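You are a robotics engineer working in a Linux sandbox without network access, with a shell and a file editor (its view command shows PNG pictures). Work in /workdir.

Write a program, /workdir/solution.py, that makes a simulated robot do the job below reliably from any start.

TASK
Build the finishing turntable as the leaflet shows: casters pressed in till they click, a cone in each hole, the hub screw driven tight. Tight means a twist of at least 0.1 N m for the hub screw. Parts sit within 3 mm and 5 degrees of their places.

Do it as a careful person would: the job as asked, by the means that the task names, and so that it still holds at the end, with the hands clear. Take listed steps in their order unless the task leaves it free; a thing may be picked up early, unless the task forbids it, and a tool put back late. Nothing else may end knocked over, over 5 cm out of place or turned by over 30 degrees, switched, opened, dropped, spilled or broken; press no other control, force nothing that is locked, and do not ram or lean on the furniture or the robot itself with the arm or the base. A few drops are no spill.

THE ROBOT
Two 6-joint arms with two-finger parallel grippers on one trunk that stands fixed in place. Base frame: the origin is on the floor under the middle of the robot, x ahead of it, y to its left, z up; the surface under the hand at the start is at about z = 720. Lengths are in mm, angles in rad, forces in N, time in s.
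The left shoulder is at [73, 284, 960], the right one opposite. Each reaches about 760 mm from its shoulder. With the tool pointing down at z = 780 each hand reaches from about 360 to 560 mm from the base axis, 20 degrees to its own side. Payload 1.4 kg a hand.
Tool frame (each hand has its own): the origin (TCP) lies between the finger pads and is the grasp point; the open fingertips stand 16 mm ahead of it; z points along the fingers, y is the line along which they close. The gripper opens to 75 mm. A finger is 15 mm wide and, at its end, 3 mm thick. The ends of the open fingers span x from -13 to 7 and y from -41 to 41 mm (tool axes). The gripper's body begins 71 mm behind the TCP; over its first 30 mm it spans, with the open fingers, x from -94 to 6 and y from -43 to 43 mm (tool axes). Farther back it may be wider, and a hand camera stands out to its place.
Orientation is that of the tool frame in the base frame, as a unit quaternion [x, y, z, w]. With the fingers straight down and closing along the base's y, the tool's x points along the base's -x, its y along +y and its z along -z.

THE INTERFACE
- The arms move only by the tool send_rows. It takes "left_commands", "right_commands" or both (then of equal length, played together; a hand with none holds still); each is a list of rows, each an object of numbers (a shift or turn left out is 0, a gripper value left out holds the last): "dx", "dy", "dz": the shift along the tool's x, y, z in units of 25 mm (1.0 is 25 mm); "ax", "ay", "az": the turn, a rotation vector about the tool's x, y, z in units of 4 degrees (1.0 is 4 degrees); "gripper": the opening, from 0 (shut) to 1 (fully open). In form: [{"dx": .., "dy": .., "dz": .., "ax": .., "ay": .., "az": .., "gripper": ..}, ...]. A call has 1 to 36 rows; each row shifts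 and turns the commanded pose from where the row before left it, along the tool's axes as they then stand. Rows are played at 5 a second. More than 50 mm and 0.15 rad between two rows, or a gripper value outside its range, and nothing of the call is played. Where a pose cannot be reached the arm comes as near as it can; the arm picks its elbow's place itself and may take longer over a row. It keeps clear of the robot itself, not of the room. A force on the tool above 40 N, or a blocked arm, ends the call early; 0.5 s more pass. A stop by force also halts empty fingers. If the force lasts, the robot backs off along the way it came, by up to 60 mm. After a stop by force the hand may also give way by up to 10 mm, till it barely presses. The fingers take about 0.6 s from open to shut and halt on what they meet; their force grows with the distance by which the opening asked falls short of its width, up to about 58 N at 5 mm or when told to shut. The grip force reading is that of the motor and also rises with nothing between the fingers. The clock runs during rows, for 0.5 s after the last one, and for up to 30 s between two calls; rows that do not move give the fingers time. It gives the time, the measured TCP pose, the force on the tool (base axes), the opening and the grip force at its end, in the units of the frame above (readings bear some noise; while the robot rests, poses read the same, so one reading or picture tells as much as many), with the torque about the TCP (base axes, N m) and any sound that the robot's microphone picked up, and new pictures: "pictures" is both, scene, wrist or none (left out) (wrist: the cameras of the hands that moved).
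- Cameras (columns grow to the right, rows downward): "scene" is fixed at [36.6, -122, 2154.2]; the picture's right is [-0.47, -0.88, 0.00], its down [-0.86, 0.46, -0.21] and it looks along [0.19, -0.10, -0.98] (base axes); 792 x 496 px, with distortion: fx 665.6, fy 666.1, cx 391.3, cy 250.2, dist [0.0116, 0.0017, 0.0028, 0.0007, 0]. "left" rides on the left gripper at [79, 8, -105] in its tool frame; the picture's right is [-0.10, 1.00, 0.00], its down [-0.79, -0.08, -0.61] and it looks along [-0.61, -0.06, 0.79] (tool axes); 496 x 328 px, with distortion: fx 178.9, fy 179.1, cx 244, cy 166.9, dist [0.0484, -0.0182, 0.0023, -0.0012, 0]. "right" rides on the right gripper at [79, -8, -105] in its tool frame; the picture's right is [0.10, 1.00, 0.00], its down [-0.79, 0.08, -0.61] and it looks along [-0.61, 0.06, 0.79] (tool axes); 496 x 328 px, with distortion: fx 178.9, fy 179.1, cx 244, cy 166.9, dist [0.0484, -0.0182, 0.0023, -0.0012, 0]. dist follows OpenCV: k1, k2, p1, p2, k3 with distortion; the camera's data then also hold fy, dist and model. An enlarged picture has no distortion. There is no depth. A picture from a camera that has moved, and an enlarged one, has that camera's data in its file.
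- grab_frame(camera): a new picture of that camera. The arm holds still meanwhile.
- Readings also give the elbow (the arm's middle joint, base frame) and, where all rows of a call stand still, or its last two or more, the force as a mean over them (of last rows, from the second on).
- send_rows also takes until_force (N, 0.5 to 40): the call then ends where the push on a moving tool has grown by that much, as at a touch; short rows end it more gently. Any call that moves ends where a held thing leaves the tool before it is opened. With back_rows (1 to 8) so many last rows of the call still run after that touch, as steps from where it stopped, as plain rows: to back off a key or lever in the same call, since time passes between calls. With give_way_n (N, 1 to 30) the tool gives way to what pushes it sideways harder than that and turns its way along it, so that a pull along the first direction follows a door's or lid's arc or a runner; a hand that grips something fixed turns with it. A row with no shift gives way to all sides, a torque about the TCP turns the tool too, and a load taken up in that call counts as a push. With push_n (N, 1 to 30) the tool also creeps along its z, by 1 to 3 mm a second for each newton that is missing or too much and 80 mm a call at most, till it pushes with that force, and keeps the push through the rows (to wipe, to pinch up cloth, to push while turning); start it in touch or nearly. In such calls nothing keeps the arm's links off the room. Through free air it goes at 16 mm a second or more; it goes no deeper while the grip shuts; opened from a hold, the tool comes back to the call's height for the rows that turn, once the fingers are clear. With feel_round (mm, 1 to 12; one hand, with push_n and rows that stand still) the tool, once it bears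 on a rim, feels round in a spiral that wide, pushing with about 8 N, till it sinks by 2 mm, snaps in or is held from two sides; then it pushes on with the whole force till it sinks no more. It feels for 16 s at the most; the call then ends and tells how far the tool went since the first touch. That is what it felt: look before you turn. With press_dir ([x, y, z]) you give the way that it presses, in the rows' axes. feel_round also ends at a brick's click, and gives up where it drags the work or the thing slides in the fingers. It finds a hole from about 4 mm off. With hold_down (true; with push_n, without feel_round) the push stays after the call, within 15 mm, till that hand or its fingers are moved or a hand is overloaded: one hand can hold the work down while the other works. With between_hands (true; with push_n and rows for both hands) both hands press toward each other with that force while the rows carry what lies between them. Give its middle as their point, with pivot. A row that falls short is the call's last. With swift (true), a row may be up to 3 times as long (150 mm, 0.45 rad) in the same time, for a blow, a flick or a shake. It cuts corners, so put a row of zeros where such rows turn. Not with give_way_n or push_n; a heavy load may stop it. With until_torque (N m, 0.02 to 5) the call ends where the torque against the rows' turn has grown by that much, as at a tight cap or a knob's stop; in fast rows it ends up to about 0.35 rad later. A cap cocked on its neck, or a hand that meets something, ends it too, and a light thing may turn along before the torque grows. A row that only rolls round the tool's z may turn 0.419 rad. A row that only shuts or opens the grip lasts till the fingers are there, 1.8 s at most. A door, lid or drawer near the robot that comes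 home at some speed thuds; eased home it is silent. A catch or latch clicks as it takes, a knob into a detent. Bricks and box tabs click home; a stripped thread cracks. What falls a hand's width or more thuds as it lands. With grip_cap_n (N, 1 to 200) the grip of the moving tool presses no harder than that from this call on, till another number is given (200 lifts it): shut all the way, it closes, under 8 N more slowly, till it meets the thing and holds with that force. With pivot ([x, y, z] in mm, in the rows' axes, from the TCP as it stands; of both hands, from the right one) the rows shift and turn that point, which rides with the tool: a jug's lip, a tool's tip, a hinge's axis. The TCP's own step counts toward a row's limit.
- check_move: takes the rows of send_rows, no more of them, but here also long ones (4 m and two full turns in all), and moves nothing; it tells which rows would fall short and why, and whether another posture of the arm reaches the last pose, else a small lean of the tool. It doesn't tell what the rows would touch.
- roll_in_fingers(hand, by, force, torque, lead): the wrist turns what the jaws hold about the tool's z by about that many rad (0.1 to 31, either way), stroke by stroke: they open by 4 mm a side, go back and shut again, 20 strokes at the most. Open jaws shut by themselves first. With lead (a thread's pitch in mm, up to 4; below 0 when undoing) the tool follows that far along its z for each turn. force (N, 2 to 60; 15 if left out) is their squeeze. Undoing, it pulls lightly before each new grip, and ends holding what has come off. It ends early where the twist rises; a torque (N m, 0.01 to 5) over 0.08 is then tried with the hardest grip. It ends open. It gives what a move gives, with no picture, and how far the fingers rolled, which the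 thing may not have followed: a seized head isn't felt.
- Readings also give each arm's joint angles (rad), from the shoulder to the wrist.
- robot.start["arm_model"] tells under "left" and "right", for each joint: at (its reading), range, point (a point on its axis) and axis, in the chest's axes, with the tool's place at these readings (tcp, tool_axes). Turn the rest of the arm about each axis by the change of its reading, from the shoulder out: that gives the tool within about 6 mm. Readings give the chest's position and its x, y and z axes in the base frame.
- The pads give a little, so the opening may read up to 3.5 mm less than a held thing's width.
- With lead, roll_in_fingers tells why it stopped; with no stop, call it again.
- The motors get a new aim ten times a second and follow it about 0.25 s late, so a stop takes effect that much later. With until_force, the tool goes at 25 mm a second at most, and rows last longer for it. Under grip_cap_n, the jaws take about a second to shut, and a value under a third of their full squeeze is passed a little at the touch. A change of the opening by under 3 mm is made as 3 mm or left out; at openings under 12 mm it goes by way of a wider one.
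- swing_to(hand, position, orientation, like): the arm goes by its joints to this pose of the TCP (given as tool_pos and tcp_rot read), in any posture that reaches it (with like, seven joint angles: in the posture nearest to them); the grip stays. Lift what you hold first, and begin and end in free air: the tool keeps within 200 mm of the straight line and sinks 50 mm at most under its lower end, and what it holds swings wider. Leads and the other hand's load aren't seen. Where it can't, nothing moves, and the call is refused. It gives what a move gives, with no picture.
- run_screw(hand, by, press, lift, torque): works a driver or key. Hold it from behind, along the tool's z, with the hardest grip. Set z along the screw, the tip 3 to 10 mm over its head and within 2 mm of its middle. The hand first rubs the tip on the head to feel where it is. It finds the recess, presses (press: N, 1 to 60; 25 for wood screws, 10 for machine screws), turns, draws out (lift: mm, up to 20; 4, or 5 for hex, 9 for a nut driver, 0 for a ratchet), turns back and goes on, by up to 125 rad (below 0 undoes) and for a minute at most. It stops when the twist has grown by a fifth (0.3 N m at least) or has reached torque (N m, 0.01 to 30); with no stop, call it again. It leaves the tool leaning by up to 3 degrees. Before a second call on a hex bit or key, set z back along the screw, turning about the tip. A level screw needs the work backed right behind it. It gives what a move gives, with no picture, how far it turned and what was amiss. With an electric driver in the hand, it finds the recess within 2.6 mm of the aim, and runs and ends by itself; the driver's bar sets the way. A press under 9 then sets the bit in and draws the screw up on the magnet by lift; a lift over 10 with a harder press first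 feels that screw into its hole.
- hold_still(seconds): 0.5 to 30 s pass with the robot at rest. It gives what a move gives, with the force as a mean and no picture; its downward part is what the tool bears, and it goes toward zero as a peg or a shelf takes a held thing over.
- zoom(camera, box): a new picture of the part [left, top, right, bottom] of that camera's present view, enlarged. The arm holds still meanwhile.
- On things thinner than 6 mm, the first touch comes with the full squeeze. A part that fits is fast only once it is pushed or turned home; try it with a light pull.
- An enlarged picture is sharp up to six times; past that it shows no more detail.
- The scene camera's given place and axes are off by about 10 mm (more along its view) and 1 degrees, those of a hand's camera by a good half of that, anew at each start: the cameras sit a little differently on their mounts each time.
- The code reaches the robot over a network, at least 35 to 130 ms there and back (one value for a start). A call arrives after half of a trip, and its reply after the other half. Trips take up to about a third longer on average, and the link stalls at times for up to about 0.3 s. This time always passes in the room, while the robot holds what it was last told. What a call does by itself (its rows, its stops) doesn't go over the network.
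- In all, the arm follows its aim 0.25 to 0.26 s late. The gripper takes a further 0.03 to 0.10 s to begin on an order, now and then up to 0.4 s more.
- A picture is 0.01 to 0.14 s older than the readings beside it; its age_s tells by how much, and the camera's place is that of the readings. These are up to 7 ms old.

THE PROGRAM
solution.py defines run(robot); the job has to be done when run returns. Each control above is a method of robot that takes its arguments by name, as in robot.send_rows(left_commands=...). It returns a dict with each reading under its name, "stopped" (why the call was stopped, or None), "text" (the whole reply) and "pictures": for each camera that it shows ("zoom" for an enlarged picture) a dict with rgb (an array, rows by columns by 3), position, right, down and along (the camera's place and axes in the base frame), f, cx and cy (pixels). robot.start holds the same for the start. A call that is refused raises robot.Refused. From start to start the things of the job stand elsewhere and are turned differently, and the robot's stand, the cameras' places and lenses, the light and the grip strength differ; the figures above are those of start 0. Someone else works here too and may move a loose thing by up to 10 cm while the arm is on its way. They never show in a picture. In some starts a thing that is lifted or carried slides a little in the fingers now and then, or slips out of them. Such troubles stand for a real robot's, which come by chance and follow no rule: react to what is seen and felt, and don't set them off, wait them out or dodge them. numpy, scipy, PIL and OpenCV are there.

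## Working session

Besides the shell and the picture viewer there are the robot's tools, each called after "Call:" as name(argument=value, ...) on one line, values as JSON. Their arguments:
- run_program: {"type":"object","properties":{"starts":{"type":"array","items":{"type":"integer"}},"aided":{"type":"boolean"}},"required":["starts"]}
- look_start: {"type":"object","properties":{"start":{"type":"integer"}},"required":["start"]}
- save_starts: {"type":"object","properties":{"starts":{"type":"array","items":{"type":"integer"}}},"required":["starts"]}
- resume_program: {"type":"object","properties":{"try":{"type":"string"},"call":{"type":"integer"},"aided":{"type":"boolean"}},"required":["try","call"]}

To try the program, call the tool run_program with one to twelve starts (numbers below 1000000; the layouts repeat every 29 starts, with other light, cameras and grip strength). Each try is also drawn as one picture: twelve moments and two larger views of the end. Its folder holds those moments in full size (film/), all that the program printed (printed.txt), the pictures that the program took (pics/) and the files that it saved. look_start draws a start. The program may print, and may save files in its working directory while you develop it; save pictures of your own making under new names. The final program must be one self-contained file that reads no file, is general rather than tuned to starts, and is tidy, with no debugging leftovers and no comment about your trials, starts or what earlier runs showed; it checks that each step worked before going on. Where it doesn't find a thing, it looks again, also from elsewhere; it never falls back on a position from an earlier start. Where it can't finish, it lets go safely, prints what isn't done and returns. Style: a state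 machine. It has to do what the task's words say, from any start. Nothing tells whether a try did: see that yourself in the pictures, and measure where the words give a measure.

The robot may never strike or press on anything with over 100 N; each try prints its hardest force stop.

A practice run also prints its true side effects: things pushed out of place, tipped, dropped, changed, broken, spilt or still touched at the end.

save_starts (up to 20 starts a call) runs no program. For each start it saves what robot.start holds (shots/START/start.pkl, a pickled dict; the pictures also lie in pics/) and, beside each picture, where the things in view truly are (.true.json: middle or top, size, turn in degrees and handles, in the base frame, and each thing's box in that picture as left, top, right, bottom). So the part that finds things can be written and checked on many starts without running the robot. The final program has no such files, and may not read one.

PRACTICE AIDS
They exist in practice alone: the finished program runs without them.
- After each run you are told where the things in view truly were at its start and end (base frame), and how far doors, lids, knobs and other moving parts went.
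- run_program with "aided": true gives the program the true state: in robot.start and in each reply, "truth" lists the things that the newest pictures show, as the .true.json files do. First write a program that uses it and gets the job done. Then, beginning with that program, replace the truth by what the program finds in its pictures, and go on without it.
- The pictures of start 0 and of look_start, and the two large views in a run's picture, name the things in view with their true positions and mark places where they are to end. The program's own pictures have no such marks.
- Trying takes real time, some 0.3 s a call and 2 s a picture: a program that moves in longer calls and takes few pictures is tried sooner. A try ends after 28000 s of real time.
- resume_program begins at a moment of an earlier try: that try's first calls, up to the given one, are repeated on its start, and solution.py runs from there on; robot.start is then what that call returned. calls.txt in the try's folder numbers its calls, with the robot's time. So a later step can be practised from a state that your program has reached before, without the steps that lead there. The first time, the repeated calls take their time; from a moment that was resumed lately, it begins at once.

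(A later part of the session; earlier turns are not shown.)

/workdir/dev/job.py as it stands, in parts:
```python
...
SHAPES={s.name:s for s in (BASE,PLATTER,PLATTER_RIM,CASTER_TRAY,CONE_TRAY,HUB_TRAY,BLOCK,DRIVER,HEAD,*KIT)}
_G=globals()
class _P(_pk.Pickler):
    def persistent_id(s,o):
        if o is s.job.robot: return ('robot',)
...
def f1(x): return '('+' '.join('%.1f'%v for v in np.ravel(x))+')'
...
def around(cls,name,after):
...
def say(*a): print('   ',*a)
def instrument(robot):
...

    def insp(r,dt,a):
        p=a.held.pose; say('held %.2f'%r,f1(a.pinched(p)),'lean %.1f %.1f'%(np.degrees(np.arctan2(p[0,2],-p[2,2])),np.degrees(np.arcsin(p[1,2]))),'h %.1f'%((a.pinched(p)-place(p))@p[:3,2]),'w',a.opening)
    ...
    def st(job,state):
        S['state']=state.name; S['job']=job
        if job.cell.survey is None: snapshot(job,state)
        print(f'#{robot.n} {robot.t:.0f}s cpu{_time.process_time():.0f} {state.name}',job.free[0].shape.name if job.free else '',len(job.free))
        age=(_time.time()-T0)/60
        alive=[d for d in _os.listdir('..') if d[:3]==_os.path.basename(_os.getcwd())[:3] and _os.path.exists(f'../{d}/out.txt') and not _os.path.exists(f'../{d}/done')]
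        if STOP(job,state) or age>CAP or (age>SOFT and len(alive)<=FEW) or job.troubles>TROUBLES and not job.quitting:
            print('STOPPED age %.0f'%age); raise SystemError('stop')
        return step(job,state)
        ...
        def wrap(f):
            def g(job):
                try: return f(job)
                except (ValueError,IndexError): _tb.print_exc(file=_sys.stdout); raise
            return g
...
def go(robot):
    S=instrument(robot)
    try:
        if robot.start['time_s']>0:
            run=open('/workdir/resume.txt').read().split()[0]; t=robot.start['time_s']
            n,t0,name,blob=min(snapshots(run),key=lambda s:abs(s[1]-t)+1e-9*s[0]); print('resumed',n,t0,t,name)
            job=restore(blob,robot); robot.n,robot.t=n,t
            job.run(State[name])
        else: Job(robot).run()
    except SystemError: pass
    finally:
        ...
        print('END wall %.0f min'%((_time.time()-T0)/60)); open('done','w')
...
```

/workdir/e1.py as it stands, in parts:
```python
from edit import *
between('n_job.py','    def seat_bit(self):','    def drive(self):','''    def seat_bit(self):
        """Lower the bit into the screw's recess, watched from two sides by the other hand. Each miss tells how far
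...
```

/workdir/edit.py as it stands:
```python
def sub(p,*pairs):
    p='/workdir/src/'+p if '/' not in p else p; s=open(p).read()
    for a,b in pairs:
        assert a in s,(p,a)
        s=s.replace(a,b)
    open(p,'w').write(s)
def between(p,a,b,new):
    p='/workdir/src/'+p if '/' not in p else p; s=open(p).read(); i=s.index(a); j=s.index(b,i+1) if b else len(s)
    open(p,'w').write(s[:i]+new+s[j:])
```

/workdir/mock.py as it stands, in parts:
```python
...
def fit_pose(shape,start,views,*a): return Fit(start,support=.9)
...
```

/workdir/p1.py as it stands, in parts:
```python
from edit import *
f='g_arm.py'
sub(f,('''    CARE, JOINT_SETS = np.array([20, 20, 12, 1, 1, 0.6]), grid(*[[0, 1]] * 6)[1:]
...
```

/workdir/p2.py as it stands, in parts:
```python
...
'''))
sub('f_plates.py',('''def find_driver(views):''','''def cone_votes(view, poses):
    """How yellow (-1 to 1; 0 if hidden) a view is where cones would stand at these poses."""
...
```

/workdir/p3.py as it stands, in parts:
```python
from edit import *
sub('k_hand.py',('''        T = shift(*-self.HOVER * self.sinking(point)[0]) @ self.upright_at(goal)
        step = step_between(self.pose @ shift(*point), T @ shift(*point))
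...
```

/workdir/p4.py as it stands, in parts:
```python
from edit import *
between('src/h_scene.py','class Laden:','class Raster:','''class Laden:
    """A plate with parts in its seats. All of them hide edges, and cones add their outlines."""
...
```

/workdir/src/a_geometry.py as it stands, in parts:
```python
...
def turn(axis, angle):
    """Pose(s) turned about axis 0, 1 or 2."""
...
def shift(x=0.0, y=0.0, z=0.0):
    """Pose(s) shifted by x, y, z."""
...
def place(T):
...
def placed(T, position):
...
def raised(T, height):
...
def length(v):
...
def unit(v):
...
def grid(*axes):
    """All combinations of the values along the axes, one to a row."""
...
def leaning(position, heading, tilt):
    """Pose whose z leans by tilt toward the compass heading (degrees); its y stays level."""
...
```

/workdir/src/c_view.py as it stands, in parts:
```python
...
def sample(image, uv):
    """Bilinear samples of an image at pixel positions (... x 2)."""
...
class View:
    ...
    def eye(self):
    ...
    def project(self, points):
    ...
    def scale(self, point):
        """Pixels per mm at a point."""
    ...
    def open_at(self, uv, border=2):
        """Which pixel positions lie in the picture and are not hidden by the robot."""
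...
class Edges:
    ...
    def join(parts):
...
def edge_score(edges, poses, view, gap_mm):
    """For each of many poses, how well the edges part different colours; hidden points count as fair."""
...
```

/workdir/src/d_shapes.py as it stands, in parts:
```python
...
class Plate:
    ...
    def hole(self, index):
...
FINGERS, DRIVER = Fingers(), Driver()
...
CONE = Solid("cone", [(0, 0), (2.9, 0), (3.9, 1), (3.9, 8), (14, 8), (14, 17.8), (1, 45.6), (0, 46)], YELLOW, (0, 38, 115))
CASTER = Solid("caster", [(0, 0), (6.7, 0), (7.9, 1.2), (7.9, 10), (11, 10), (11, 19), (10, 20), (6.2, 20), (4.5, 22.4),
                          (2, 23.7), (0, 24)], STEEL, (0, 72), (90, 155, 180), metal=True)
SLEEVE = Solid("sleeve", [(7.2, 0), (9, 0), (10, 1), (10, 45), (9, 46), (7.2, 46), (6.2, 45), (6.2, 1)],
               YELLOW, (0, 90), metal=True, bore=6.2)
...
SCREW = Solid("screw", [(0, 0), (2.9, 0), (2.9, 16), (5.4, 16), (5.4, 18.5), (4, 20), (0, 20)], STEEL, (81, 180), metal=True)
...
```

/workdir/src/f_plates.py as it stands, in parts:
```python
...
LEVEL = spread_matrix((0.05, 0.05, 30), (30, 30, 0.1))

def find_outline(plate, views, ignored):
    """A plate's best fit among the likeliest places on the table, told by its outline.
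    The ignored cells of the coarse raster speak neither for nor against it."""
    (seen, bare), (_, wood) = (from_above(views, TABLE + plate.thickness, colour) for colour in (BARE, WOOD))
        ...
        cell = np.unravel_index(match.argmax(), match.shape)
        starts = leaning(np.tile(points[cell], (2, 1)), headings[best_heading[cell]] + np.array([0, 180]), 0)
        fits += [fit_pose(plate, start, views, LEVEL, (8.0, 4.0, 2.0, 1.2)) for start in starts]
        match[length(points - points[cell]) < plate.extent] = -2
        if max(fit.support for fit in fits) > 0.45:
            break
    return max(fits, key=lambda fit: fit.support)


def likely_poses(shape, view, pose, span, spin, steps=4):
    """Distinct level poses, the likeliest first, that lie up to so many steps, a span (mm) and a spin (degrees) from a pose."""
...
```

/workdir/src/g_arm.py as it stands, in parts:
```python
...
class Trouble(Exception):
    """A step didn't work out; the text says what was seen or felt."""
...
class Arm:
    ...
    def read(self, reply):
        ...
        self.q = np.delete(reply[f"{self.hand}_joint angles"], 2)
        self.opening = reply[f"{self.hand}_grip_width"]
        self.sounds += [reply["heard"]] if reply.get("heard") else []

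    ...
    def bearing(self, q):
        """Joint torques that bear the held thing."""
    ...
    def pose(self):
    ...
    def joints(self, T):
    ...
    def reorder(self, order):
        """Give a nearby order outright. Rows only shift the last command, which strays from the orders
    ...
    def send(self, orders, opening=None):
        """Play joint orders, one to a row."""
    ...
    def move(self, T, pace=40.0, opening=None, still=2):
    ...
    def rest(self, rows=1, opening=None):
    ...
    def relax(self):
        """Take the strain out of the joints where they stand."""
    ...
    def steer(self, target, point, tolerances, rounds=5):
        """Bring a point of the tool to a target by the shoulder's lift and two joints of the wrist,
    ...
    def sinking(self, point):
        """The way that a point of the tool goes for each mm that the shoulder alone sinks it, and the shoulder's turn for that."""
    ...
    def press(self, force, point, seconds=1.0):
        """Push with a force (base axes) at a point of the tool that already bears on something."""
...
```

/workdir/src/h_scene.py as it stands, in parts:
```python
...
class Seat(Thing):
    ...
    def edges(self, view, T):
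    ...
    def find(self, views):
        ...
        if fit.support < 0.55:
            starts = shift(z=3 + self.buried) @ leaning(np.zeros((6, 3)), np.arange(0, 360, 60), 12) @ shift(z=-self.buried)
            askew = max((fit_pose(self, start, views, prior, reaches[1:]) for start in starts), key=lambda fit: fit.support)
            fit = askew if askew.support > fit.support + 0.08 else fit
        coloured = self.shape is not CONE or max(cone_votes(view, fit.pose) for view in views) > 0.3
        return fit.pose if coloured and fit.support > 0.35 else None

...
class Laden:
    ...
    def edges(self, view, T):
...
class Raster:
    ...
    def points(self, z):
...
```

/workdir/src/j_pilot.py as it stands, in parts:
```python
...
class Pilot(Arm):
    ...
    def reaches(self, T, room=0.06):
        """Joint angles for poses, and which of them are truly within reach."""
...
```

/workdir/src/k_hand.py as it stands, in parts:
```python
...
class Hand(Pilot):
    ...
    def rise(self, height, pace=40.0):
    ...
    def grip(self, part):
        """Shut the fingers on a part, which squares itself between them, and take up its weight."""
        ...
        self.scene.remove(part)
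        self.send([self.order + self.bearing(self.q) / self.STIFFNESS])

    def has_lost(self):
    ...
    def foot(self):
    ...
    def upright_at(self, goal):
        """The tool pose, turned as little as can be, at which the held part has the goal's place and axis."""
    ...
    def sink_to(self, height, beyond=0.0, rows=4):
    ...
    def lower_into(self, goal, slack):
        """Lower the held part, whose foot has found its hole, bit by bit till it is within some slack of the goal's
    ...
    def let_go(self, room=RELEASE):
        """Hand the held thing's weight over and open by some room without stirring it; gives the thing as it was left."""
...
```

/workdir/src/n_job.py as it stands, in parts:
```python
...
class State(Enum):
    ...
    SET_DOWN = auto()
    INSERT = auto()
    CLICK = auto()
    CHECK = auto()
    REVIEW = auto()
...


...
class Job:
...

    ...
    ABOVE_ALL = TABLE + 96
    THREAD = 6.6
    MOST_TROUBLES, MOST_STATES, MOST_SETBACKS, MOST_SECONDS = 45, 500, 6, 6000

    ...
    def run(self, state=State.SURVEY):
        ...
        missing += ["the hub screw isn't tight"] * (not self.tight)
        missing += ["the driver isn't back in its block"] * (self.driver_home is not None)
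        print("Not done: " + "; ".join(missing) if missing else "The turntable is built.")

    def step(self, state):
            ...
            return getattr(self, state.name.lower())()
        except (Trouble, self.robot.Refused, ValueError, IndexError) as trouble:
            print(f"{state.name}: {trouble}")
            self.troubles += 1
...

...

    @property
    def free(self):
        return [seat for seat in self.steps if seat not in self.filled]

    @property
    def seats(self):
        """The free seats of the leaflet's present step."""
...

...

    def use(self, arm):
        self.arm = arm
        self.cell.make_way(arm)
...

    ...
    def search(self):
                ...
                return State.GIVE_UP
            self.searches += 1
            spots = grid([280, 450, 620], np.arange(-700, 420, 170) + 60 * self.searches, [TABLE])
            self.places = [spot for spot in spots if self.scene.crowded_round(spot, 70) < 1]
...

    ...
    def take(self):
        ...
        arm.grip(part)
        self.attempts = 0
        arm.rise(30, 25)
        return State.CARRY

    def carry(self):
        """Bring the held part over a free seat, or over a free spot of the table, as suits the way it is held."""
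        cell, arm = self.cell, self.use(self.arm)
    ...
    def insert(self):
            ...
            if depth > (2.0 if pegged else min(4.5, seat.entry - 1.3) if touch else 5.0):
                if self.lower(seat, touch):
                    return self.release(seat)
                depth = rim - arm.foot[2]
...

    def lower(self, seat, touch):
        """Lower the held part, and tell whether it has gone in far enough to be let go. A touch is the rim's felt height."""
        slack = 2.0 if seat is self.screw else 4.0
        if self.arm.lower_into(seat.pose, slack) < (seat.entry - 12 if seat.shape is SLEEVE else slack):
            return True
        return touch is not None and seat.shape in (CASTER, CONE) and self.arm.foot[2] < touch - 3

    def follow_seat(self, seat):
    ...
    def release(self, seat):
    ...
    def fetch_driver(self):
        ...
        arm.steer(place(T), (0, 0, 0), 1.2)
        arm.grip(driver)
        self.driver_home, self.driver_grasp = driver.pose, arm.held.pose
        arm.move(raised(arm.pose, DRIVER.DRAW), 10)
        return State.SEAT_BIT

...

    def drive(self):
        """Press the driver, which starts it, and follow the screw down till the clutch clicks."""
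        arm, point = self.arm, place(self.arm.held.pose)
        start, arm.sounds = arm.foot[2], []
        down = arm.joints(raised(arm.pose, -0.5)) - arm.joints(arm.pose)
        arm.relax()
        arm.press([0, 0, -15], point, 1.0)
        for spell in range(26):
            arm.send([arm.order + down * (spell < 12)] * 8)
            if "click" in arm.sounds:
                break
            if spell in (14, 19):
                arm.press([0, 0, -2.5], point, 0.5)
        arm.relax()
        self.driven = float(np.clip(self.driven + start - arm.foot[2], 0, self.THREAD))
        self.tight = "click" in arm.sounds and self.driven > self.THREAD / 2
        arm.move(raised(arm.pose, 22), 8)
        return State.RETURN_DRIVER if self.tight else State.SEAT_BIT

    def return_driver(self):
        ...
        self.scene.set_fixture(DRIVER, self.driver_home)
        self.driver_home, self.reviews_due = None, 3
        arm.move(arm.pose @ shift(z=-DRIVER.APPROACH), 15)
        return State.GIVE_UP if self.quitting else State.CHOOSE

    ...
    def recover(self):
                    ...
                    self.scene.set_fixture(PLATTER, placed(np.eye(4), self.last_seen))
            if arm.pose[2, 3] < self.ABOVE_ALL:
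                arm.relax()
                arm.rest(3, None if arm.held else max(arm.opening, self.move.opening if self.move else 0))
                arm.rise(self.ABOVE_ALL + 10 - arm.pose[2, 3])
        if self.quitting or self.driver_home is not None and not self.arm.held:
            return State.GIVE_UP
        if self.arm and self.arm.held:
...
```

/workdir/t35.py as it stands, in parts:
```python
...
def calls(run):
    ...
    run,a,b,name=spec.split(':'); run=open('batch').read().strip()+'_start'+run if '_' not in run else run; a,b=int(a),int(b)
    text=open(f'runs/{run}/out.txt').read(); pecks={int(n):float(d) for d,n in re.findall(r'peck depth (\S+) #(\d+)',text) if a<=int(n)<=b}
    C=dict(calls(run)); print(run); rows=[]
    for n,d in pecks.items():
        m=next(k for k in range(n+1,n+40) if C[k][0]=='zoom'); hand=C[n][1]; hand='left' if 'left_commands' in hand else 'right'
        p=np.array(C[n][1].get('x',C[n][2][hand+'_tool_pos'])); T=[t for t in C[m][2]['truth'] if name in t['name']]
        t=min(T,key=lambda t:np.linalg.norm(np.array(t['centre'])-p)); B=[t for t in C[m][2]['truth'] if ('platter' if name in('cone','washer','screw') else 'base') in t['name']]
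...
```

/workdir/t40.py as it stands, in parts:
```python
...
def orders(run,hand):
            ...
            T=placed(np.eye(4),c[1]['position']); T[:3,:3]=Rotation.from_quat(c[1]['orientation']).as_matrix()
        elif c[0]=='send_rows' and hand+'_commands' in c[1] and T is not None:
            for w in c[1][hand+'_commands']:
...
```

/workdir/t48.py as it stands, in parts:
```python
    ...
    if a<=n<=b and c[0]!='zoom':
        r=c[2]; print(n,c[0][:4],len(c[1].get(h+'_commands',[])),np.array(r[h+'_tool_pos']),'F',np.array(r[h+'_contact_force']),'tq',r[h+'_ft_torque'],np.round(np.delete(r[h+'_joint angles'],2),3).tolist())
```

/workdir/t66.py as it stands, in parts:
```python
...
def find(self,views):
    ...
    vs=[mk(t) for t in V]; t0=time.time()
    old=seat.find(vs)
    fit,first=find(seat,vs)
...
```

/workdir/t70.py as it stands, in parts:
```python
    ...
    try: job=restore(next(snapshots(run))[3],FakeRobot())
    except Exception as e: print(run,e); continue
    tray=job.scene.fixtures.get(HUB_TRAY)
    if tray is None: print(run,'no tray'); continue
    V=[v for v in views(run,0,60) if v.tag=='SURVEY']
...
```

```bash
cd /workdir; python - <<'E'
from edit import *
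sub('f_plates.py',("""        starts = leaning(np.tile(points[cell], (2, 1)), headings[best_heading[cell]] + np.array([0, 180]), 0)
        fits += [fit_pose(plate, start, views, LEVEL, (8.0, 4.0, 2.0, 1.2)) for start in starts]
""","""        fits.append(fit_pose(plate, leaning(points[cell], headings[best_heading[cell]], 0), views, LEVEL, (8.0, 4.0, 2.0, 1.2)))
"""),("""    return max(fits, key=lambda fit: fit.support)


def likely""","""    fit = max(fits, key=lambda fit: fit.support)
    fit.pose = min(fit.pose, fit.pose @ turn(2, np.pi), key=lambda T: darkest(views, place(T @ shift(*plate.hole(0)))))
    return fit


def likely"""),("""def find_outline(plate, views, ignored):
    \"\"\"A plate's best fit among the likeliest places on the table, told by its outline.
""","""def darkest(views, point):
    \"\"\"The brightness of the darkest spot round a point, in the views that show it.\"\"\"
    spots = point + grid(range(-5, 6), range(-5, 6), [0])
    shown = [view for view in views if view.scale(point) < 50 and view.open_at(view.project(spots)).all()]
    return np.median([sample(view.smooth, view.project(spots))[:, 0].min() for view in shown] or [128])


def find_outline(plate, views, ignored):
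    \"\"\"A plate's best fit among the likeliest places on the table, told by its outline and turned to suit its first hole.
"""))
between('h_scene.py',"            starts = shift(z=3 + self.buried)","        coloured =","""            x, y, lift, heading, tilt = grid([-1.5, 0, 1.5], [-1.5, 0, 1.5], np.arange(0, 6.1, 1.5), range(0, 360, 30), range(5, 26, 5)).T
            starts = leaning(np.c_[x, y, lift + self.buried], heading, tilt) @ shift(z=-self.buried)
            scores = sum(edge_score(self.edges(view, np.eye(4)), starts, view, 0.7) for view in views)
            askew = max((fit_pose(self, start, views, prior, reaches[2:]) for start in starts[np.argsort(-scores)[:6]]),
                        key=lambda fit: fit.support)
            fit = askew if askew.support > fit.support + 0.05 else fit
""")
E
git diff 2>/dev/null | head -0; python - <<'E'
import re
s=open('/workdir/t66.py').read()
s=s.replace("old=seat.find(vs)","old=G['Seat'].find(seat,vs)").replace("ims=[]\n","ims=[]; G=dict(globals()); exec(open('bak/src_033/h_scene.py').read(),G)\n",1)
open('/workdir/t66.py','w').write(s)
E
python t66.py washer; python t64.py screw | cut -c1-230 | tail -32; cat t41.out
```

```text
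snapshot (843, 1499.0, 'CHOOSE')
029_start1 4065 first 0.20 new 0.20 (0.0 0.2 -0.4) t7 False | old False 0.5s
029_start1 4424 first 0.57 new 0.57 (0.5 -0.7 1.2) t2 True | old True 0.1s
030_start10 848 first 0.65 new 0.65 (0.1 0.2 0.4) t1 True | old True 0.0s
030_start11 919 first 0.61 new 0.61 (0.1 0.4 1.7) t1 True | old True 0.1s
030_start6 801 first 0.77 new 0.77 (0.3 0.6 0.4) t0 True | old True 0.1s
031_start12 1089 first 0.70 new 0.70 (0.4 0.3 0.8) t1 True | old True 0.0s
031_start15 710 first 0.69 new 0.69 (0.4 -0.3 0.9) t0 True | old True 0.0s
031_start17 762 first 0.74 new 0.74 (0.0 -0.2 0.6) t0 True | old True 0.1s
031_start22 936 first 0.74 new 0.74 (0.2 0.3 1.0) t0 True | old True 0.0s
031_start3 765 first 0.75 new 0.75 (0.1 -0.3 0.5) t1 True | old True 0.0s
031_start4 1125 first 0.63 new 0.63 (0.1 -0.3 0.6) t1 True | old True 0.1s
033_start1 745 first 0.31 new 0.81 (-4.1 -0.7 2.6) t10 False | old False 0.5s
033_start1 951 first 0.73 new 0.73 (-0.5 0.2 1.3) t0 True | old True 0.0s
033_start14 818 first 0.66 new 0.66 (0.0 0.4 0.5) t1 True | old True 0.0s
033_start16 895 first 0.67 new 0.67 (0.5 0.1 1.1) t1 True | old True 0.0s
033_start18 768 first 0.76 new 0.76 (0.2 -0.3 0.9) t0 True | old True 0.0s
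033_start20 736 first 0.80 new 0.80 (0.1 0.2 0.5) t0 True | old True 0.0s
033_start23 689 first 0.77 new 0.77 (0.5 -0.3 0.7) t0 True | old True 0.0s
033_start24 789 first 0.74 new 0.74 (-0.5 -0.1 0.6) t0 True | old True 0.0s
033_start26 885 first 0.59 new 0.59 (-0.9 -0.2 1.2) t0 True | old True 0.0s
033_start27 780 first 0.72 new 0.72 (0.5 -0.1 0.2) t0 True | old True 0.0s
033_start28 863 first 0.74 new 0.74 (0.2 0.4 1.1) t1 True | old True 0.0s
033_start4 701 first 0.80 new 0.80 (0.1 -0.3 0.4) t0 True | old True 0.0s
030:11  | #985 p7.1 CH#998 T 0.5 1.0° 0.69
030:6  | #852 p6.0 CH#865 T 2.5 0.9° 0.38
031:12  | #1141 p-1.0 (c-0.7) p-0.9 (c-0.4) p0.3 (c-0.3) p0.5 (c-0.1) p-0.4 (c-0.2) p0.0 (c-0.1) p0.5 (c-0.1) p-0.6 (c-0.0) | #1221 p0.9 (c-0.2) | #1236 p0.1 (c-0.1) p-0.4 (c-0.1) p-0.2 (c-0.1) p0.4 (c-0.1) p-0.3 (c-0.1) p0.2 (c-0
031:15  | #754 p-3.5 (c-3.6) p6.0 L0.6 CH#780 T 0.9 1.2° 0.65
031:17  | #812 p5.1 L5.9 p5.7 L0.2 CH#840 T 0.5 1.2° 0.63
031:22  | #959 p0.7 (c-0.1) p5.8 L1.0 CH#981 T 0.6 0.3° 0.67
031:3  | #830 p3.9 (c2.3) p5.6 L3.4 p6.0 L4.3 p5.7 L4.9 p5.5 L3.7 p-0.1 (c0.6) p5.8 L5.3 p5.8 L5.2 | #953 p-0.4 (c-0.7) p-0.5 (c-0.8) p7.2 L6.2 p0.2 (c0.5) p-0.2 (c-0.9) p0.6 (c0.9) p5.3 L2.5 p-0.2 (c0.2) | #1045 p-0.4 (c-0.7) p0.
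031:4  | #1179 p-2.2 (c-2.6) p0.6 (c-0.4) p5.8 L1.6 CH#1214 T 0.8 0.8° 0.66
033:1  | #978 p-1.4 (c-1.4) p0.2 (c-0.2) p1.0 (c0.7) p-0.2 (c-0.0) p5.2 L1.6 CH#1027 T 1.3 2.8° 0.62
033:14  | #849 p-1.2 (c-2.1) p8.0 L-0.7 CH#868 F 0.7 0.7° 0.12 | #953 p2.7 (c0.5) p0.2 (c1.7) p-1.3 (c-1.6) p2.8 L8.0 (c1.6) p4.0 L8.7 (c0.2) p2.4 L9.8 (c0.1) p2.6 L9.4 (c-0.1) p2.7 L7.4 | #1101 p-1.5 (c-2.1) p1.0 p6.4 L1.8 CH#113
033:16  | #929 p-2.6 (c-2.7) p6.6 L1.3 CH#949 CH#958 T 0.4 1.3° 0.64
033:18  | #800 p-0.8 (c-2.3) p5.2 L-1.6 CH#821 T 1.0 3.6° 0.56
033:20  | #810 p-0.6 (c-1.3) p6.7 L1.1 CH#835 T 0.9 1.6° 0.38
033:23  | #718 p-1.1 (c-1.9) p7.5 L0.3 CH#742 T 1.0 0.4° 0.60
033:24  | #818 p-0.1 (c-0.3) p5.2 L1.1 CH#840 T 0.7 1.0° 0.65
033:26  | #913 p-5.8 (c-4.8) p0.0 (c-0.8) p6.6 L1.6 CH#948 F 1.3 1.7° 0.28
033:27  | #805 p0.4 (c-0.1) p5.9 L0.9 CH#829 T 0.8 1.1° 0.63
033:28  | #891 p3.1 (c2.8) p6.0 L1.8 CH#911 T 1.0 0.4° 0.67
033:4  | #759 p4.8 p5.6 L-0.1 CH#785 CH#796 T 1.3 0.6° 0.68
033_start14 681 cone t9 a0.54 s0.00 ([387.0, -143.0, 743.0], 0)
24 1
```

```bash
cd /workdir; cat > t72.py <<'E'
exec(open('snap.py').read())
import glob,re
from t35 import calls
for d in sorted(glob.glob('runs/03[0-3]_*')):
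    run=d[5:]; L=[l.split() for l in open(d+'/out.txt') if l.startswith('#')]
    C=None
    for a,b in zip(L,L[1:]):
        if a[3]=='DRIVE':
            C=C or dict(calls(run)); n0,n1=int(a[0][1:]),int(b[0][1:]); out=[]; base=None
            for n in range(n0+1,n1+1):
                name,args,r=C[n][:3]
                if name!='send_rows': continue
                hand='left' if 'left_commands' in args else 'right'
                tz=r[hand+'_ft_torque'][2]; z=r[hand+'_tool_pos'][2]
                if base is None: base,z0=tz,z
                out.append('%d/%.0f%s'%(100*(tz-base),z0-z,'!' if r.get('heard') else ''))
            print(run[1:].replace('start',''),'%.2f'%base,' '.join(out[1:-1]))
E
python t72.py; sed -n '/def escapes/,/def [a-z]/p' src/j_pilot.py
```

```text
31_12 -0.02 5/1 1/2 0/2 3/3 1/3 4/4 2/4 5/5 1/6 6/7 22/7 67/7 24/7!
31_15 0.00 2/1 4/2 -1/3 -1/4 2/4 1/5 5/6 0/7 56/7 51/7 25/7!
31_17 0.00 1/1 1/2 5/2 1/3 2/4 2/4 1/5 4/5 -1/6 5/6 11/7 41/7 23/7! 10/4
31_22 0.01 -1/1 1/2 1/2 -1/3 -3/3 -2/4 1/5 1/5 39/6 55/5 63/6 74/6 28/6!
31_3 0.01 -2/2 0/2 0/3 1/4 -4/5 0/6 3/6 1/7 10/7 42/7 19/8!
31_4 -0.05 5/1 5/2 4/3 6/4 8/4 2/4 9/5 28/6 47/6 33/6!
33_1 0.00 5/1 3/2 2/2 4/3 3/3 3/4 4/5 2/6 3/6 15/8 37/8 60/8 25/8!
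33_14 0.01 -1/2 0/2 -1/3 3/4 1/4 -5/5 -1/6 0/6 13/7 49/7 53/7 32/8!
33_16 0.08 -6/1 -7/1 -5/2 -6/3 -6/3 -6/4 0/4 -7/5 -5/7 17/7 58/7 23/7!
33_23 -0.01 5/1 3/2 2/2 5/3 11/4 6/4 5/4 8/5 8/6 6/7 11/8 37/8 32/8!
33_24 0.01 1/1 1/2 -1/2 -1/3 -1/4 1/4 1/5 1/6 25/7 50/7 59/7 34/7!
33_27 0.04 0/0 -1/1 -1/2 -3/2 1/3 -5/4 -1/4 -3/5 -3/6 -2/6 17/7 57/7 21/7!
33_28 0.00 3/1 0/1 6/2 5/3 3/4 2/4 2/5 1/5 46/6 26/6!
33_4 0.03 -1/1 2/1 1/2 -4/3 -4/3 -4/4 1/4 0/5 2/5 37/6 52/6 43/6!
    def escapes(self, q, height, pace=40.0):
        """Paths from joint angles to a pose that much higher: straight up, drawn in or out, or a little way up
        and then by the joints."""
        T = self.tool(q)
        inward = unit((shoulder(self.side) - place(T)) * [1, 1, 0])
        for drift in (0 * inward, 0.3 * inward, [0.3, 0, 0], 0.7 * inward, [0.7, 0, -0.2], inward - [0, 0, 0.3]):
            path, fine = self.reaches(straight(T, shift(*height * (drift + np.array([0, 0, 1]))) @ T, pace), 0.0)
            if fine.all():
                yield path
        path, fine = self.reaches(straight(T, raised(T, min(height, 30)), 20), 0.0)
        first = np.r_[[q], path[np.cumprod(fine) > 0]]
        ends = [first[-1] - 0.9 * np.eye(6)[self.LIFT]] + [np.r_[q[0] + aside, self.parked[1:5], q[5]] for aside in (0, 0.4, -0.4)]
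        for end in ends:
            way = np.linspace(first[-1], end, 25)
            gained = place(self.tool(way))[:, 2] - T[2, 3]
            yield np.r_[first, self.between(first[-1], way[np.minimum(gained, height).argmax()])]

    def route(self, goal, opening):
```

```bash
cd /workdir; python - <<'E'
from edit import *
sub('k_hand.py',("""        self.send([self.order + self.bearing(self.q) / self.STIFFNESS])
""","""        self.reorder(self.order + self.bearing(self.q) / self.STIFFNESS)

    def lift(self, height, pace=25.0):
        \"\"\"Rise by a short way first, and let go of a held thing that doesn't come along.\"\"\"
        start = self.pose[2, 3]
        self.rise(30, pace)
        if self.held and self.pose[2, 3] < start + 12:
            raise Trouble(f"what the hand took for the {self.let_go().shape.name} doesn't come up")
        if height > 40:
            self.rise(height - 30)
"""))
sub('n_job.py',
("""    INSERT = auto()
""","""    INSERT = auto()
    STRAIGHTEN = auto()
"""),
("""        missing += ["the driver isn't back in its block"] * (self.driver_home is not None)
""","""        missing += ["the driver isn't back in its block"] * self.driver_is_out
"""),
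("""        except (Trouble, self.robot.Refused, ValueError, IndexError) as trouble:
""","""        except Exception as trouble:
"""),
("""    def use(self, arm):
""","""    @property
    def driver_is_out(self):
        return self.driver_home is not None and DRIVER not in self.scene.fixtures

    def use(self, arm):
"""),
("""            self.searches += 1
""","""            self.searches, self.setbacks = self.searches + 1, []
"""),
("""        self.attempts = 0
        arm.rise(30, 25)
        return State.CARRY
""","""        self.attempts = 0
        if part.shape is SCREW and length(arm.foot - place(self.screw.pose)) < 8:
            return State.STRAIGHTEN
        arm.lift(30)
        return State.CARRY
"""),
("""                if self.lower(seat, touch):
""","""                if self.start_screw(rim) if seat is self.screw else self.lower(seat, touch):
"""),
("""        slack = 2.0 if seat is self.screw else 4.0
        if self.arm.lower_into(seat.pose, slack) < (seat.entry - 12 if seat.shape is SLEEVE else slack):
            return True
        return touch is not None and seat.shape in (CASTER, CONE) and self.arm.foot[2] < touch - 3
""","""        if self.arm.lower_into(seat.pose, 4) < (seat.entry - 12 if seat.shape is SLEEVE else 4):
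            return True
        return touch is not None and seat.shape in (CASTER, CONE) and self.arm.foot[2] < touch - 3

    def start_screw(self, rim):
        \"\"\"Feel for the post's hole with the screw, whose tip stays in the washer's bore below that rim;
        tells whether it stands deep enough to be let go.\"\"\"
        arm, point = self.arm, place(self.arm.held.pose)
        arm.relax()
        way, spot = arm.sinking(point)[0], np.r_[arm.foot[:2], rim - self.BORE]
        against = unit(way * [-1, -1, 0])
        for along, across in ((1, 0), (1, 1), (1, -1), (2, 0), (0, 1), (0, -1), (1, 0)):
            if arm.foot[2] < rim - self.BORE - 1.8:
                break
            arm.steer(spot + along * against + across * np.cross(against, [0, 0, 1]) - 4 * way, point, (0.7, 0.35, 0.35), 3)
            arm.sink_to(spot[2], 0.022, 6)
            arm.relax()
        return arm.foot[2] < rim - 4

    def straighten(self):
        \"\"\"Set the screw upright where it leans in the washer, and start it anew; drawn out, it would lift the washer.\"\"\"
        arm = self.arm
        arm.sink_to(arm.foot[2], 0.022)
        arm.relax()
        rim = arm.foot[2] + self.BORE
        arm.move(arm.upright_at(placed(self.screw.pose, arm.foot + [0, 0, 2])), 6)
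        if self.start_screw(rim):
            return self.release(self.screw)
        arm.lift(30)
        return State.CARRY
"""),
("""    THREAD = 6.6
""","""    BORE, THREAD, TIGHT = 5.5, 6.6, 0.35
"""),
("""        arm.grip(driver)
        self.driver_home, self.driver_grasp = driver.pose, arm.held.pose
""","""        self.driver_home, self.driver_grasp = driver.pose, self.move.grasp
        arm.grip(driver)
        self.driver_grasp = arm.held.pose
"""),
("""        self.driver_home, self.reviews_due = None, 3
""","""        self.reviews_due = 3
"""),
("""            if arm.pose[2, 3] < self.ABOVE_ALL:
                arm.relax()
                arm.rest(3, None if arm.held else max(arm.opening, self.move.opening if self.move else 0))
                arm.rise(self.ABOVE_ALL + 10 - arm.pose[2, 3])
        if self.quitting or self.driver_home is not None and not self.arm.held:
""","""            lowest = min(arm.pose[2, 3], arm.foot[2] + 15 if arm.held else np.inf)
            if lowest < self.ABOVE_ALL:
                arm.relax()
                arm.rest(3, None if arm.held else max(arm.opening, self.move.opening if self.move else 0))
                arm.lift(self.ABOVE_ALL + 10 - lowest)
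        if self.quitting or self.driver_is_out and not self.arm.held:
"""),
)
between('n_job.py',"    def drive(self):","        arm.move(raised(arm.pose, 22), 8)",'''    def drive(self):
        """Press the driver, which starts it, and follow the screw down till it resists or the clutch clicks."""
        arm, point = self.arm, place(self.arm.held.pose)
        start, arm.sounds = arm.foot[2], []
        down = arm.joints(raised(arm.pose, -0.3)) - arm.joints(arm.pose)
        arm.relax()
        arm.press([0, 0, -15], point, 1.0)
        idle = arm.twist
        for spell in range(42):
            arm.send([arm.order + down * (spell < 20)] * 4)
            resists = "click" in arm.sounds or abs(arm.twist - idle) > self.TIGHT
            if resists:
                break
            if spell in (23, 31):
                arm.press([0, 0, -2.5], point, 0.5)
        arm.relax()
        self.driven = float(np.clip(self.driven + start - arm.foot[2], 0, self.THREAD))
        self.tight = resists and self.driven > self.THREAD / 2
''')
sub('g_arm.py',("""        self.opening = reply[f"{self.hand}_grip_width"]
""","""        self.opening, self.twist = reply[f"{self.hand}_grip_width"], reply[f"{self.hand}_ft_torque"][2]
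"""))
sub('/workdir/dev/job.py',("raise SystemError('stop')","raise Stop()"),("except SystemError: pass","except Stop: pass"),("_G=globals()\n","_G=globals()\nclass Stop(BaseException): pass\n"),
("except (ValueError,IndexError): _tb.print_exc(file=_sys.stdout); raise","""except Exception as e:
                    if not isinstance(e,Trouble): _tb.print_exc(file=_sys.stdout)
                    raise"""),
("    def insp(r,dt,a):","""    def sunk(r,dt,a,h,beyond=0,rows=4):
        if beyond and a.held.shape is SCREW: say('screw foot',f1(a.foot),'#%d'%robot.n)
    around(Hand,'sink_to',sunk)
    around(Job,'start_screw',lambda r,dt,j,rim:say('started',r,'%.1f'%(rim-j.arm.foot[2]),'#%d'%robot.n))
    def insp(r,dt,a):"""))
E
cat dev/rec.py | head -60; python lint.py; grep -n "driver_home" src/*
```

```text
# ---- development harness
import pickle as _pk, sys as _sys, time as _time, traceback as _tb
np.set_printoptions(precision=2, suppress=True, linewidth=200)
class Recorder:
    def __init__(s, robot):
        s._r = robot; s.Refused = robot.Refused; s.start = robot.start; s.n = 0; s.t = 0.0; s.truth = robot.start.get('truth')
        s._f = open('log.pkl', 'wb'); _pk.dump(('start', {}, robot.start), s._f)
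    def __getattr__(s, name):
        fn = getattr(s._r, name)
        def call(**k):
            try: r = fn(**k)
            except s.Refused as e:
                _pk.dump((name, k, str(e)), s._f); s._f.flush(); print('REFUSED', name, e); raise
            s.n += 1; s.t = r.get('time_s', s.t); s.last = r
            if 'truth' in r and r['truth']: s.truth = r['truth']
            d = dict(r)
            if 'pictures' in d: d['pictures'] = {c: dict(p, rgb=cv2.imencode('.png', p['rgb'])[1]) for c, p in r['pictures'].items()}
            _pk.dump((name, k, d), s._f); s._f.flush()
            return r
        return call
def extra(reply):
    keys=('time_s','left_','right_','chest','truth')
    return ' | '.join(l for l in reply['text'].split('\n') if not l.startswith(keys))
def keep(tag, view, **more):
    with open('views.pkl','ab') as f:
        _pk.dump((tag, dict(rgb=cv2.imencode('.png', view.rgb)[1], f=view.focal, cx=view.centre[0], cy=view.centre[1]), view.hand, view.q, view.play, view.opening, view.pose, view.tool, more), f)
def run(robot):
    _sys.stdout=open('out.txt','w',buffering=1)
    robot=Recorder(robot)
    try: go(robot)
    except Exception: _tb.print_exc(file=_sys.stdout)
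unused local name genexpr
unused param view edges
unused param T edges
unused param T hulls
unused param view edges
unused param T edges
unused param T hulls
unused param T hulls
unused param opening hulls
unused param margin hulls
unused local side hulls
unused local z hulls
unused local thickness hulls
unused param points distance
unused local spot split_moved
unused local spots darkest
unused local edges likely_poses
unused local sight find_bit
unused param least find_parts
unused param T widest
unused local start __init__
unused local arms sight
unused local view look_into
unused param impatience detours
unused local desperate plan
unknown attrs ['Refused', 'send_rows', 'start', 'swing_to', 'zoom']
never used ['KIT', '__getitem__', 'check', 'choose', 'click', 'drive', 'examine', 'fetch_driver', 'finish', 'give_up', 'plan', 'recover', 'return_driver', 'search', 'seat_bit', 'set_down', 'straighten', 'take']
long lines 19 total 3111
src/n_job.py:51:        self.arm = self.part = self.move = self.unchecked = self.driver_home = self.driver_grasp = None
src/n_job.py:99:        return self.driver_home is not None and DRIVER not in self.scene.fixtures
src/n_job.py:489:        self.driver_home, self.driver_grasp = driver.pose, self.move.grasp
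src/n_job.py:574:        mouth = placed(self.driver_home, [*place(self.driver_home)[:2], TABLE + BLOCK.thickness])
src/n_job.py:590:        self.scene.set_fixture(DRIVER, self.driver_home)
```

```bash
cd /workdir; awk '/^#/{n=substr($1,2)+0} n>=700 && n<=951' runs/033_start1/out.txt | grep -v "plate platter\|steer" | cut -c1-150 | head -90
```

```text
#703 1135s cpu198 CHOOSE washer 2
#703 1135s cpu198 EXAMINE washer 2
    found 0s washer(286 214 725)t0 a1.22 T(290 212 724)t0
#706 1150s cpu198 PLAN washer 2
    plan 0s left cost 11.9 seat(434 -95 783) t0 slant 5/5 open 48.0
#706 1150s cpu200 TAKE washer 2
    reloc (-1.9 -0.3 -1.1)
    reloc (0.4 -0.6 -0.4)
    grip 32.6
#718 1172s cpu201 CARRY washer 2
    held 0.79 (-2.3 0.0 10.9) lean 3.6 -0.2 h 9.2 w 32.6
    plan 0s left cost 9.6 seat(434 -95 783) t0 slant 4/3 open 32.6
#722 1180s cpu201 INSERT washer 2
    held 0.84 (-2.2 0.1 10.9) lean 3.6 -0.4 h 9.0 w 32.6
    peck depth 0.2 #731
    held 0.82 (-2.1 0.1 10.9) lean 3.4 -0.6 h 8.9 w 32.6
    touch corr (0.2 0.4 -0.8) miss (-7.5 4.1)
    peck depth 4.6 #742
    lowered -1.4 #742
#745 1208s cpu202 CHECK washer 2
    seat False 4.3 mm 5.5 deg 0.46  (433 -95 788) T(440 -100 790)t9
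the washer doesn't sit in its place
#753 1228s cpu203 PLAN washer 2
    plan 1s right cost 0.5 seat(433 -95 784) t0 slant 6/0 open 48.0
#753 1228s cpu206 TAKE washer 2
    reloc (0.4 -0.5 -0.6)
    reloc (0.4 -0.2 0.0)
    grip 32.8
#765 1249s cpu206 CARRY washer 2
    held 0.84 (-2.1 0.2 11.0) lean -1.4 -0.5 h 3.2 w 32.8
    plan 0s right cost 4.2 seat(433 -95 784) t0 slant 6/1 open 32.8
#768 1252s cpu207 INSERT washer 2
    held 0.80 (-1.9 0.2 11.0) lean -1.4 -0.7 h 3.0 w 32.8
    peck depth 0.1 #777
    held 0.84 (-1.7 0.2 11.0) lean -1.5 -0.7 h 2.8 w 32.8
    touch corr (0.2 0.2 -0.4) miss (-1.0 6.8)
    peck depth 0.5 #788
    held 0.83 (-1.8 0.2 11.0) lean -1.5 -0.7 h 2.8 w 32.8
    touch corr (-0.1 -0.1 0.3) miss (-1.5 -0.4)
    peck depth 0.7 #796
    held 0.82 (-1.6 0.2 11.0) lean -1.6 -0.8 h 2.7 w 32.8
    touch corr (-0.1 -0.0 0.1) miss (0.6 0.3)
    peck depth -0.7 #806
    held 0.83 (-1.7 0.2 11.0) lean -1.7 -0.8 h 2.7 w 32.8
    touch corr (-0.0 -0.0 0.1) miss (1.3 0.6)
    peck depth -0.4 #813
    held 0.80 (-1.7 0.2 11.0) lean -1.7 -0.8 h 2.7 w 32.8
    touch corr (0.3 0.2 -0.5) miss (2.5 1.4)
    peck depth 0.3 #821
    held 0.85 (-1.7 0.2 11.0) lean -1.6 -0.8 h 2.8 w 32.8
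    touch corr (0.0 0.0 -0.1) miss (-1.5 -0.6)
    peck depth 0.2 #831
    held 0.82 (-1.7 0.2 11.0) lean -1.6 -0.7 h 2.7 w 32.8
    touch corr (0.3 0.2 -0.5) miss (-1.6 1.8)
    peck depth -0.2 #839
    held 0.82 (-1.8 0.2 11.0) lean -1.5 -0.7 h 2.8 w 32.8
    touch corr (0.4 0.2 -0.6) miss (1.9 -2.1)
INSERT: the washer didn't go into its seat
#842 1334s cpu211 RECOVER washer 2
#847 1340s cpu211 CARRY washer 2
    held 0.89 (-1.8 0.2 11.0) lean -1.4 -0.7 h 2.9 w 32.8
    plan 0s right cost 8.9 seat(433 -94 783) t0 slant 3/1 open 32.8
#850 1344s cpu211 INSERT washer 2
    held 0.84 (-1.7 0.2 11.0) lean -1.6 -0.9 h 2.8 w 32.8
    peck depth 0.5 #855
    held 0.82 (-1.6 0.2 11.0) lean -1.7 -0.8 h 2.7 w 32.8
    touch corr (0.0 0.5 -0.7) miss (-6.7 2.2)
    peck depth 0.1 #863
    held 0.86 (-1.8 0.2 11.0) lean -1.5 -0.8 h 2.8 w 32.8
    touch corr (-0.0 -0.3 0.4) miss (-0.3 -1.4)
    peck depth 0.3 #869
    held 0.84 (-1.6 0.2 11.0) lean -1.6 -0.7 h 2.6 w 32.8
    touch corr (-0.0 -0.2 0.3) miss (0.1 -1.3)
    peck depth -0.9 #876
    held 0.84 (-1.6 0.2 11.0) lean -1.7 -0.7 h 2.6 w 32.8
    touch corr (0.0 0.4 -0.5) miss (1.1 3.9)
    peck depth -0.1 #884
    held 0.83 (-1.7 0.2 11.0) lean -1.6 -0.8 h 2.7 w 32.8
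    touch corr (0.0 0.4 -0.6) miss (-0.3 -4.1)
    peck depth 0.6 #895
    held 0.85 (-1.7 0.2 11.0) lean -1.5 -0.9 h 2.8 w 32.8
    touch corr (-0.0 -0.3 0.4) miss (-1.3 0.4)
    peck depth -0.7 #902
    held 0.82 (-1.5 0.2 11.0) lean -1.6 -0.8 h 2.5 w 32.8
    touch corr (0.1 0.5 -0.8) miss (1.6 -2.0)
    peck depth 0.5 #909
    held 0.84 (-1.7 0.2 11.0) lean -1.3 -0.8 h 2.9 w 32.8
    touch corr (-0.0 -0.3 0.4) miss (-0.2 -0.6)
INSERT: the washer didn't go into its seat
#912 1412s cpu215 RECOVER washer 2
```

```bash
cd /workdir; for s in 1 4 14 16 23 24 27 28; do echo "== $s"; awk '/^#/{on=($4=="RETURN_DRIVER"||$4=="FETCH_DRIVER"||$4=="SEAT_BIT")} on' runs/033_start$s/out.txt | grep -v "steer\|pin \|plate" | sed 's/ vs guess ([^)]*)//; s/ tilt.*//; s/cpu[0-9]* //; s/^ *//' | tr '\n' ';' | cut -c1-900; echo; done
```

```text
== 1
#1035 1593s FETCH_DRIVER  0;grip 41.9;#1042 1610s SEAT_BIT  0;bit 0.73 miss (3.5 7.1 24.5);bit 0.70 miss (2.8 -0.0 6.9);bit 0.69 miss (-0.7 -1.4 -1.4);#1082 1702s RETURN_DRIVER  0;bit 0.72 miss (218.2 -156.8 -6.9);bit on block, miss (6.4 0.8 -0.6) #1094;

== 4
#804 1296s FETCH_DRIVER  0;grip 41.8;#816 1320s SEAT_BIT  0;bit 0.49 miss (-8.8 -7.1 21.3);bit 0.60 miss (0.5 8.9 5.2);bit 0.51 miss (2.8 1.8 7.6);bit 0.58 miss (3.2 -0.6 7.5);bit 0.57 miss (0.6 0.0 7.0);bit 0.44 miss (-1.9 -0.4 -0.6);bit 0.58 miss (0.3 0.1 4.3);bit 0.54 miss (-3.6 -1.0 -0.4);bit 0.54 miss (-0.1 1.4 5.2);bit 0.59 miss (3.1 1.2 7.1);bit 0.53 miss (-0.7 -0.2 -1.6);#923 1536s RETURN_DRIVER  0;bit 0.66 miss (120.1 -170.7 -6.5);bit on block, miss (6.5 2.1 -0.3) #934;

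== 14
#1146 1906s FETCH_DRIVER  0;grip 41.9;#1158 1930s SEAT_BIT  0;bit 0.66 miss (2.2 5.9 28.8);bit 0.47 miss (1.4 -0.2 5.1);bit 0.47 miss (-2.1 -1.1 -0.4);bit 0.49 miss (4.3 0.3 6.2);bit 0.49 miss (2.3 0.1 6.3);bit 0.45 miss (-0.4 -0.3 -2.1);#1227 2076s RETURN_DRIVER  0;bit 0.54 miss (159.1 -183.0 -6.2);bit on block, miss (6.1 1.2 -0.5) #1237;

== 16
#964 1641s FETCH_DRIVER  0;grip 41.8;#976 1666s SEAT_BIT  0;bit 0.60 miss (-3.5 5.5 27.6);bit 0.55 miss (1.0 1.8 6.6);bit 0.57 miss (-11.1 -10.5 -5.2);bit 0.53 miss (1.5 0.4 9.0);bit 0.57 miss (0.7 3.0 6.8);bit 0.56 miss (0.5 2.8 6.7);bit 0.55 miss (3.5 1.2 7.1);bit 0.58 miss (2.0 2.8 6.9);bit 0.53 miss (-0.2 -0.3 -2.6);#1064 1860s RETURN_DRIVER  0;bit 0.59 miss (145.3 -208.9 -14.1);bit on block, miss (-6.6 9.6 -6.2) #1072;bit 0.52 miss (150.9 -208.9 -2.5);bit on block, miss (9.2 -5.7 0.7) #1080;bit 0.63 miss (151.3 -209.0 -5.9);bit on block, miss (6.4 -1.1 -1.7) #1090;

== 23
#750 1251s FETCH_DRIVER  0;grip 41.9;#761 1270s SEAT_BIT  0;bit 0.76 miss (-0.4 4.9 28.9);bit 0.76 miss (1.8 -0.7 6.3);bit 0.74 miss (1.7 2.3 5.6);bit 0.78 miss (1.5 -0.9 4.8);bit 0.77 miss (0.9 0.3 3.9);bit 0.79 miss (-1.1 -0.8 -1.5);#831 1414s RETURN_DRIVER  0;bit 0.68 miss (189.3 -185.7 -5.7);bit on block, miss (14.5 1.4 0.6) #838;

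== 24
#848 1337s FETCH_DRIVER  0;grip 41.9;#857 1356s SEAT_BIT  0;bit 0.64 miss (0.8 6.6 29.0);bit 0.76 miss (0.3 2.6 7.0);bit 0.72 miss (1.4 1.4 6.7);bit 0.71 miss (-0.7 -0.2 -2.0);#897 1450s RETURN_DRIVER  0;bit 0.55 miss (114.2 -170.8 -6.3);bit on block, miss (7.3 -0.0 -1.5) #908;

== 27
#837 1366s FETCH_DRIVER  0;grip 41.7;#849 1392s SEAT_BIT  0;bit 0.51 miss (0.1 3.3 26.1);bit 0.43 miss (2.3 -0.6 5.8);bit 0.43 miss (-1.0 0.3 5.7);bit 0.41 miss (-0.1 1.2 6.0);bit 0.46 miss (2.6 4.8 9.3);bit 0.49 miss (2.2 1.8 8.9);bit 0.40 miss (0.5 -0.7 -1.9);#929 1559s RETURN_DRIVER  0;

== 28
#917 1650s FETCH_DRIVER  0;grip 42.0;#925 1670s SEAT_BIT  0;bit 0.59 miss (1.6 3.7 25.7);bit 0.64 miss (1.8 0.3 4.7);bit 0.62 miss (0.1 -0.6 -1.5);#966 1779s RETURN_DRIVER  0;bit 0.70 miss (145.3 -183.2 -7.8);bit on block, miss (10.0 3.1 -1.5) #977;
```

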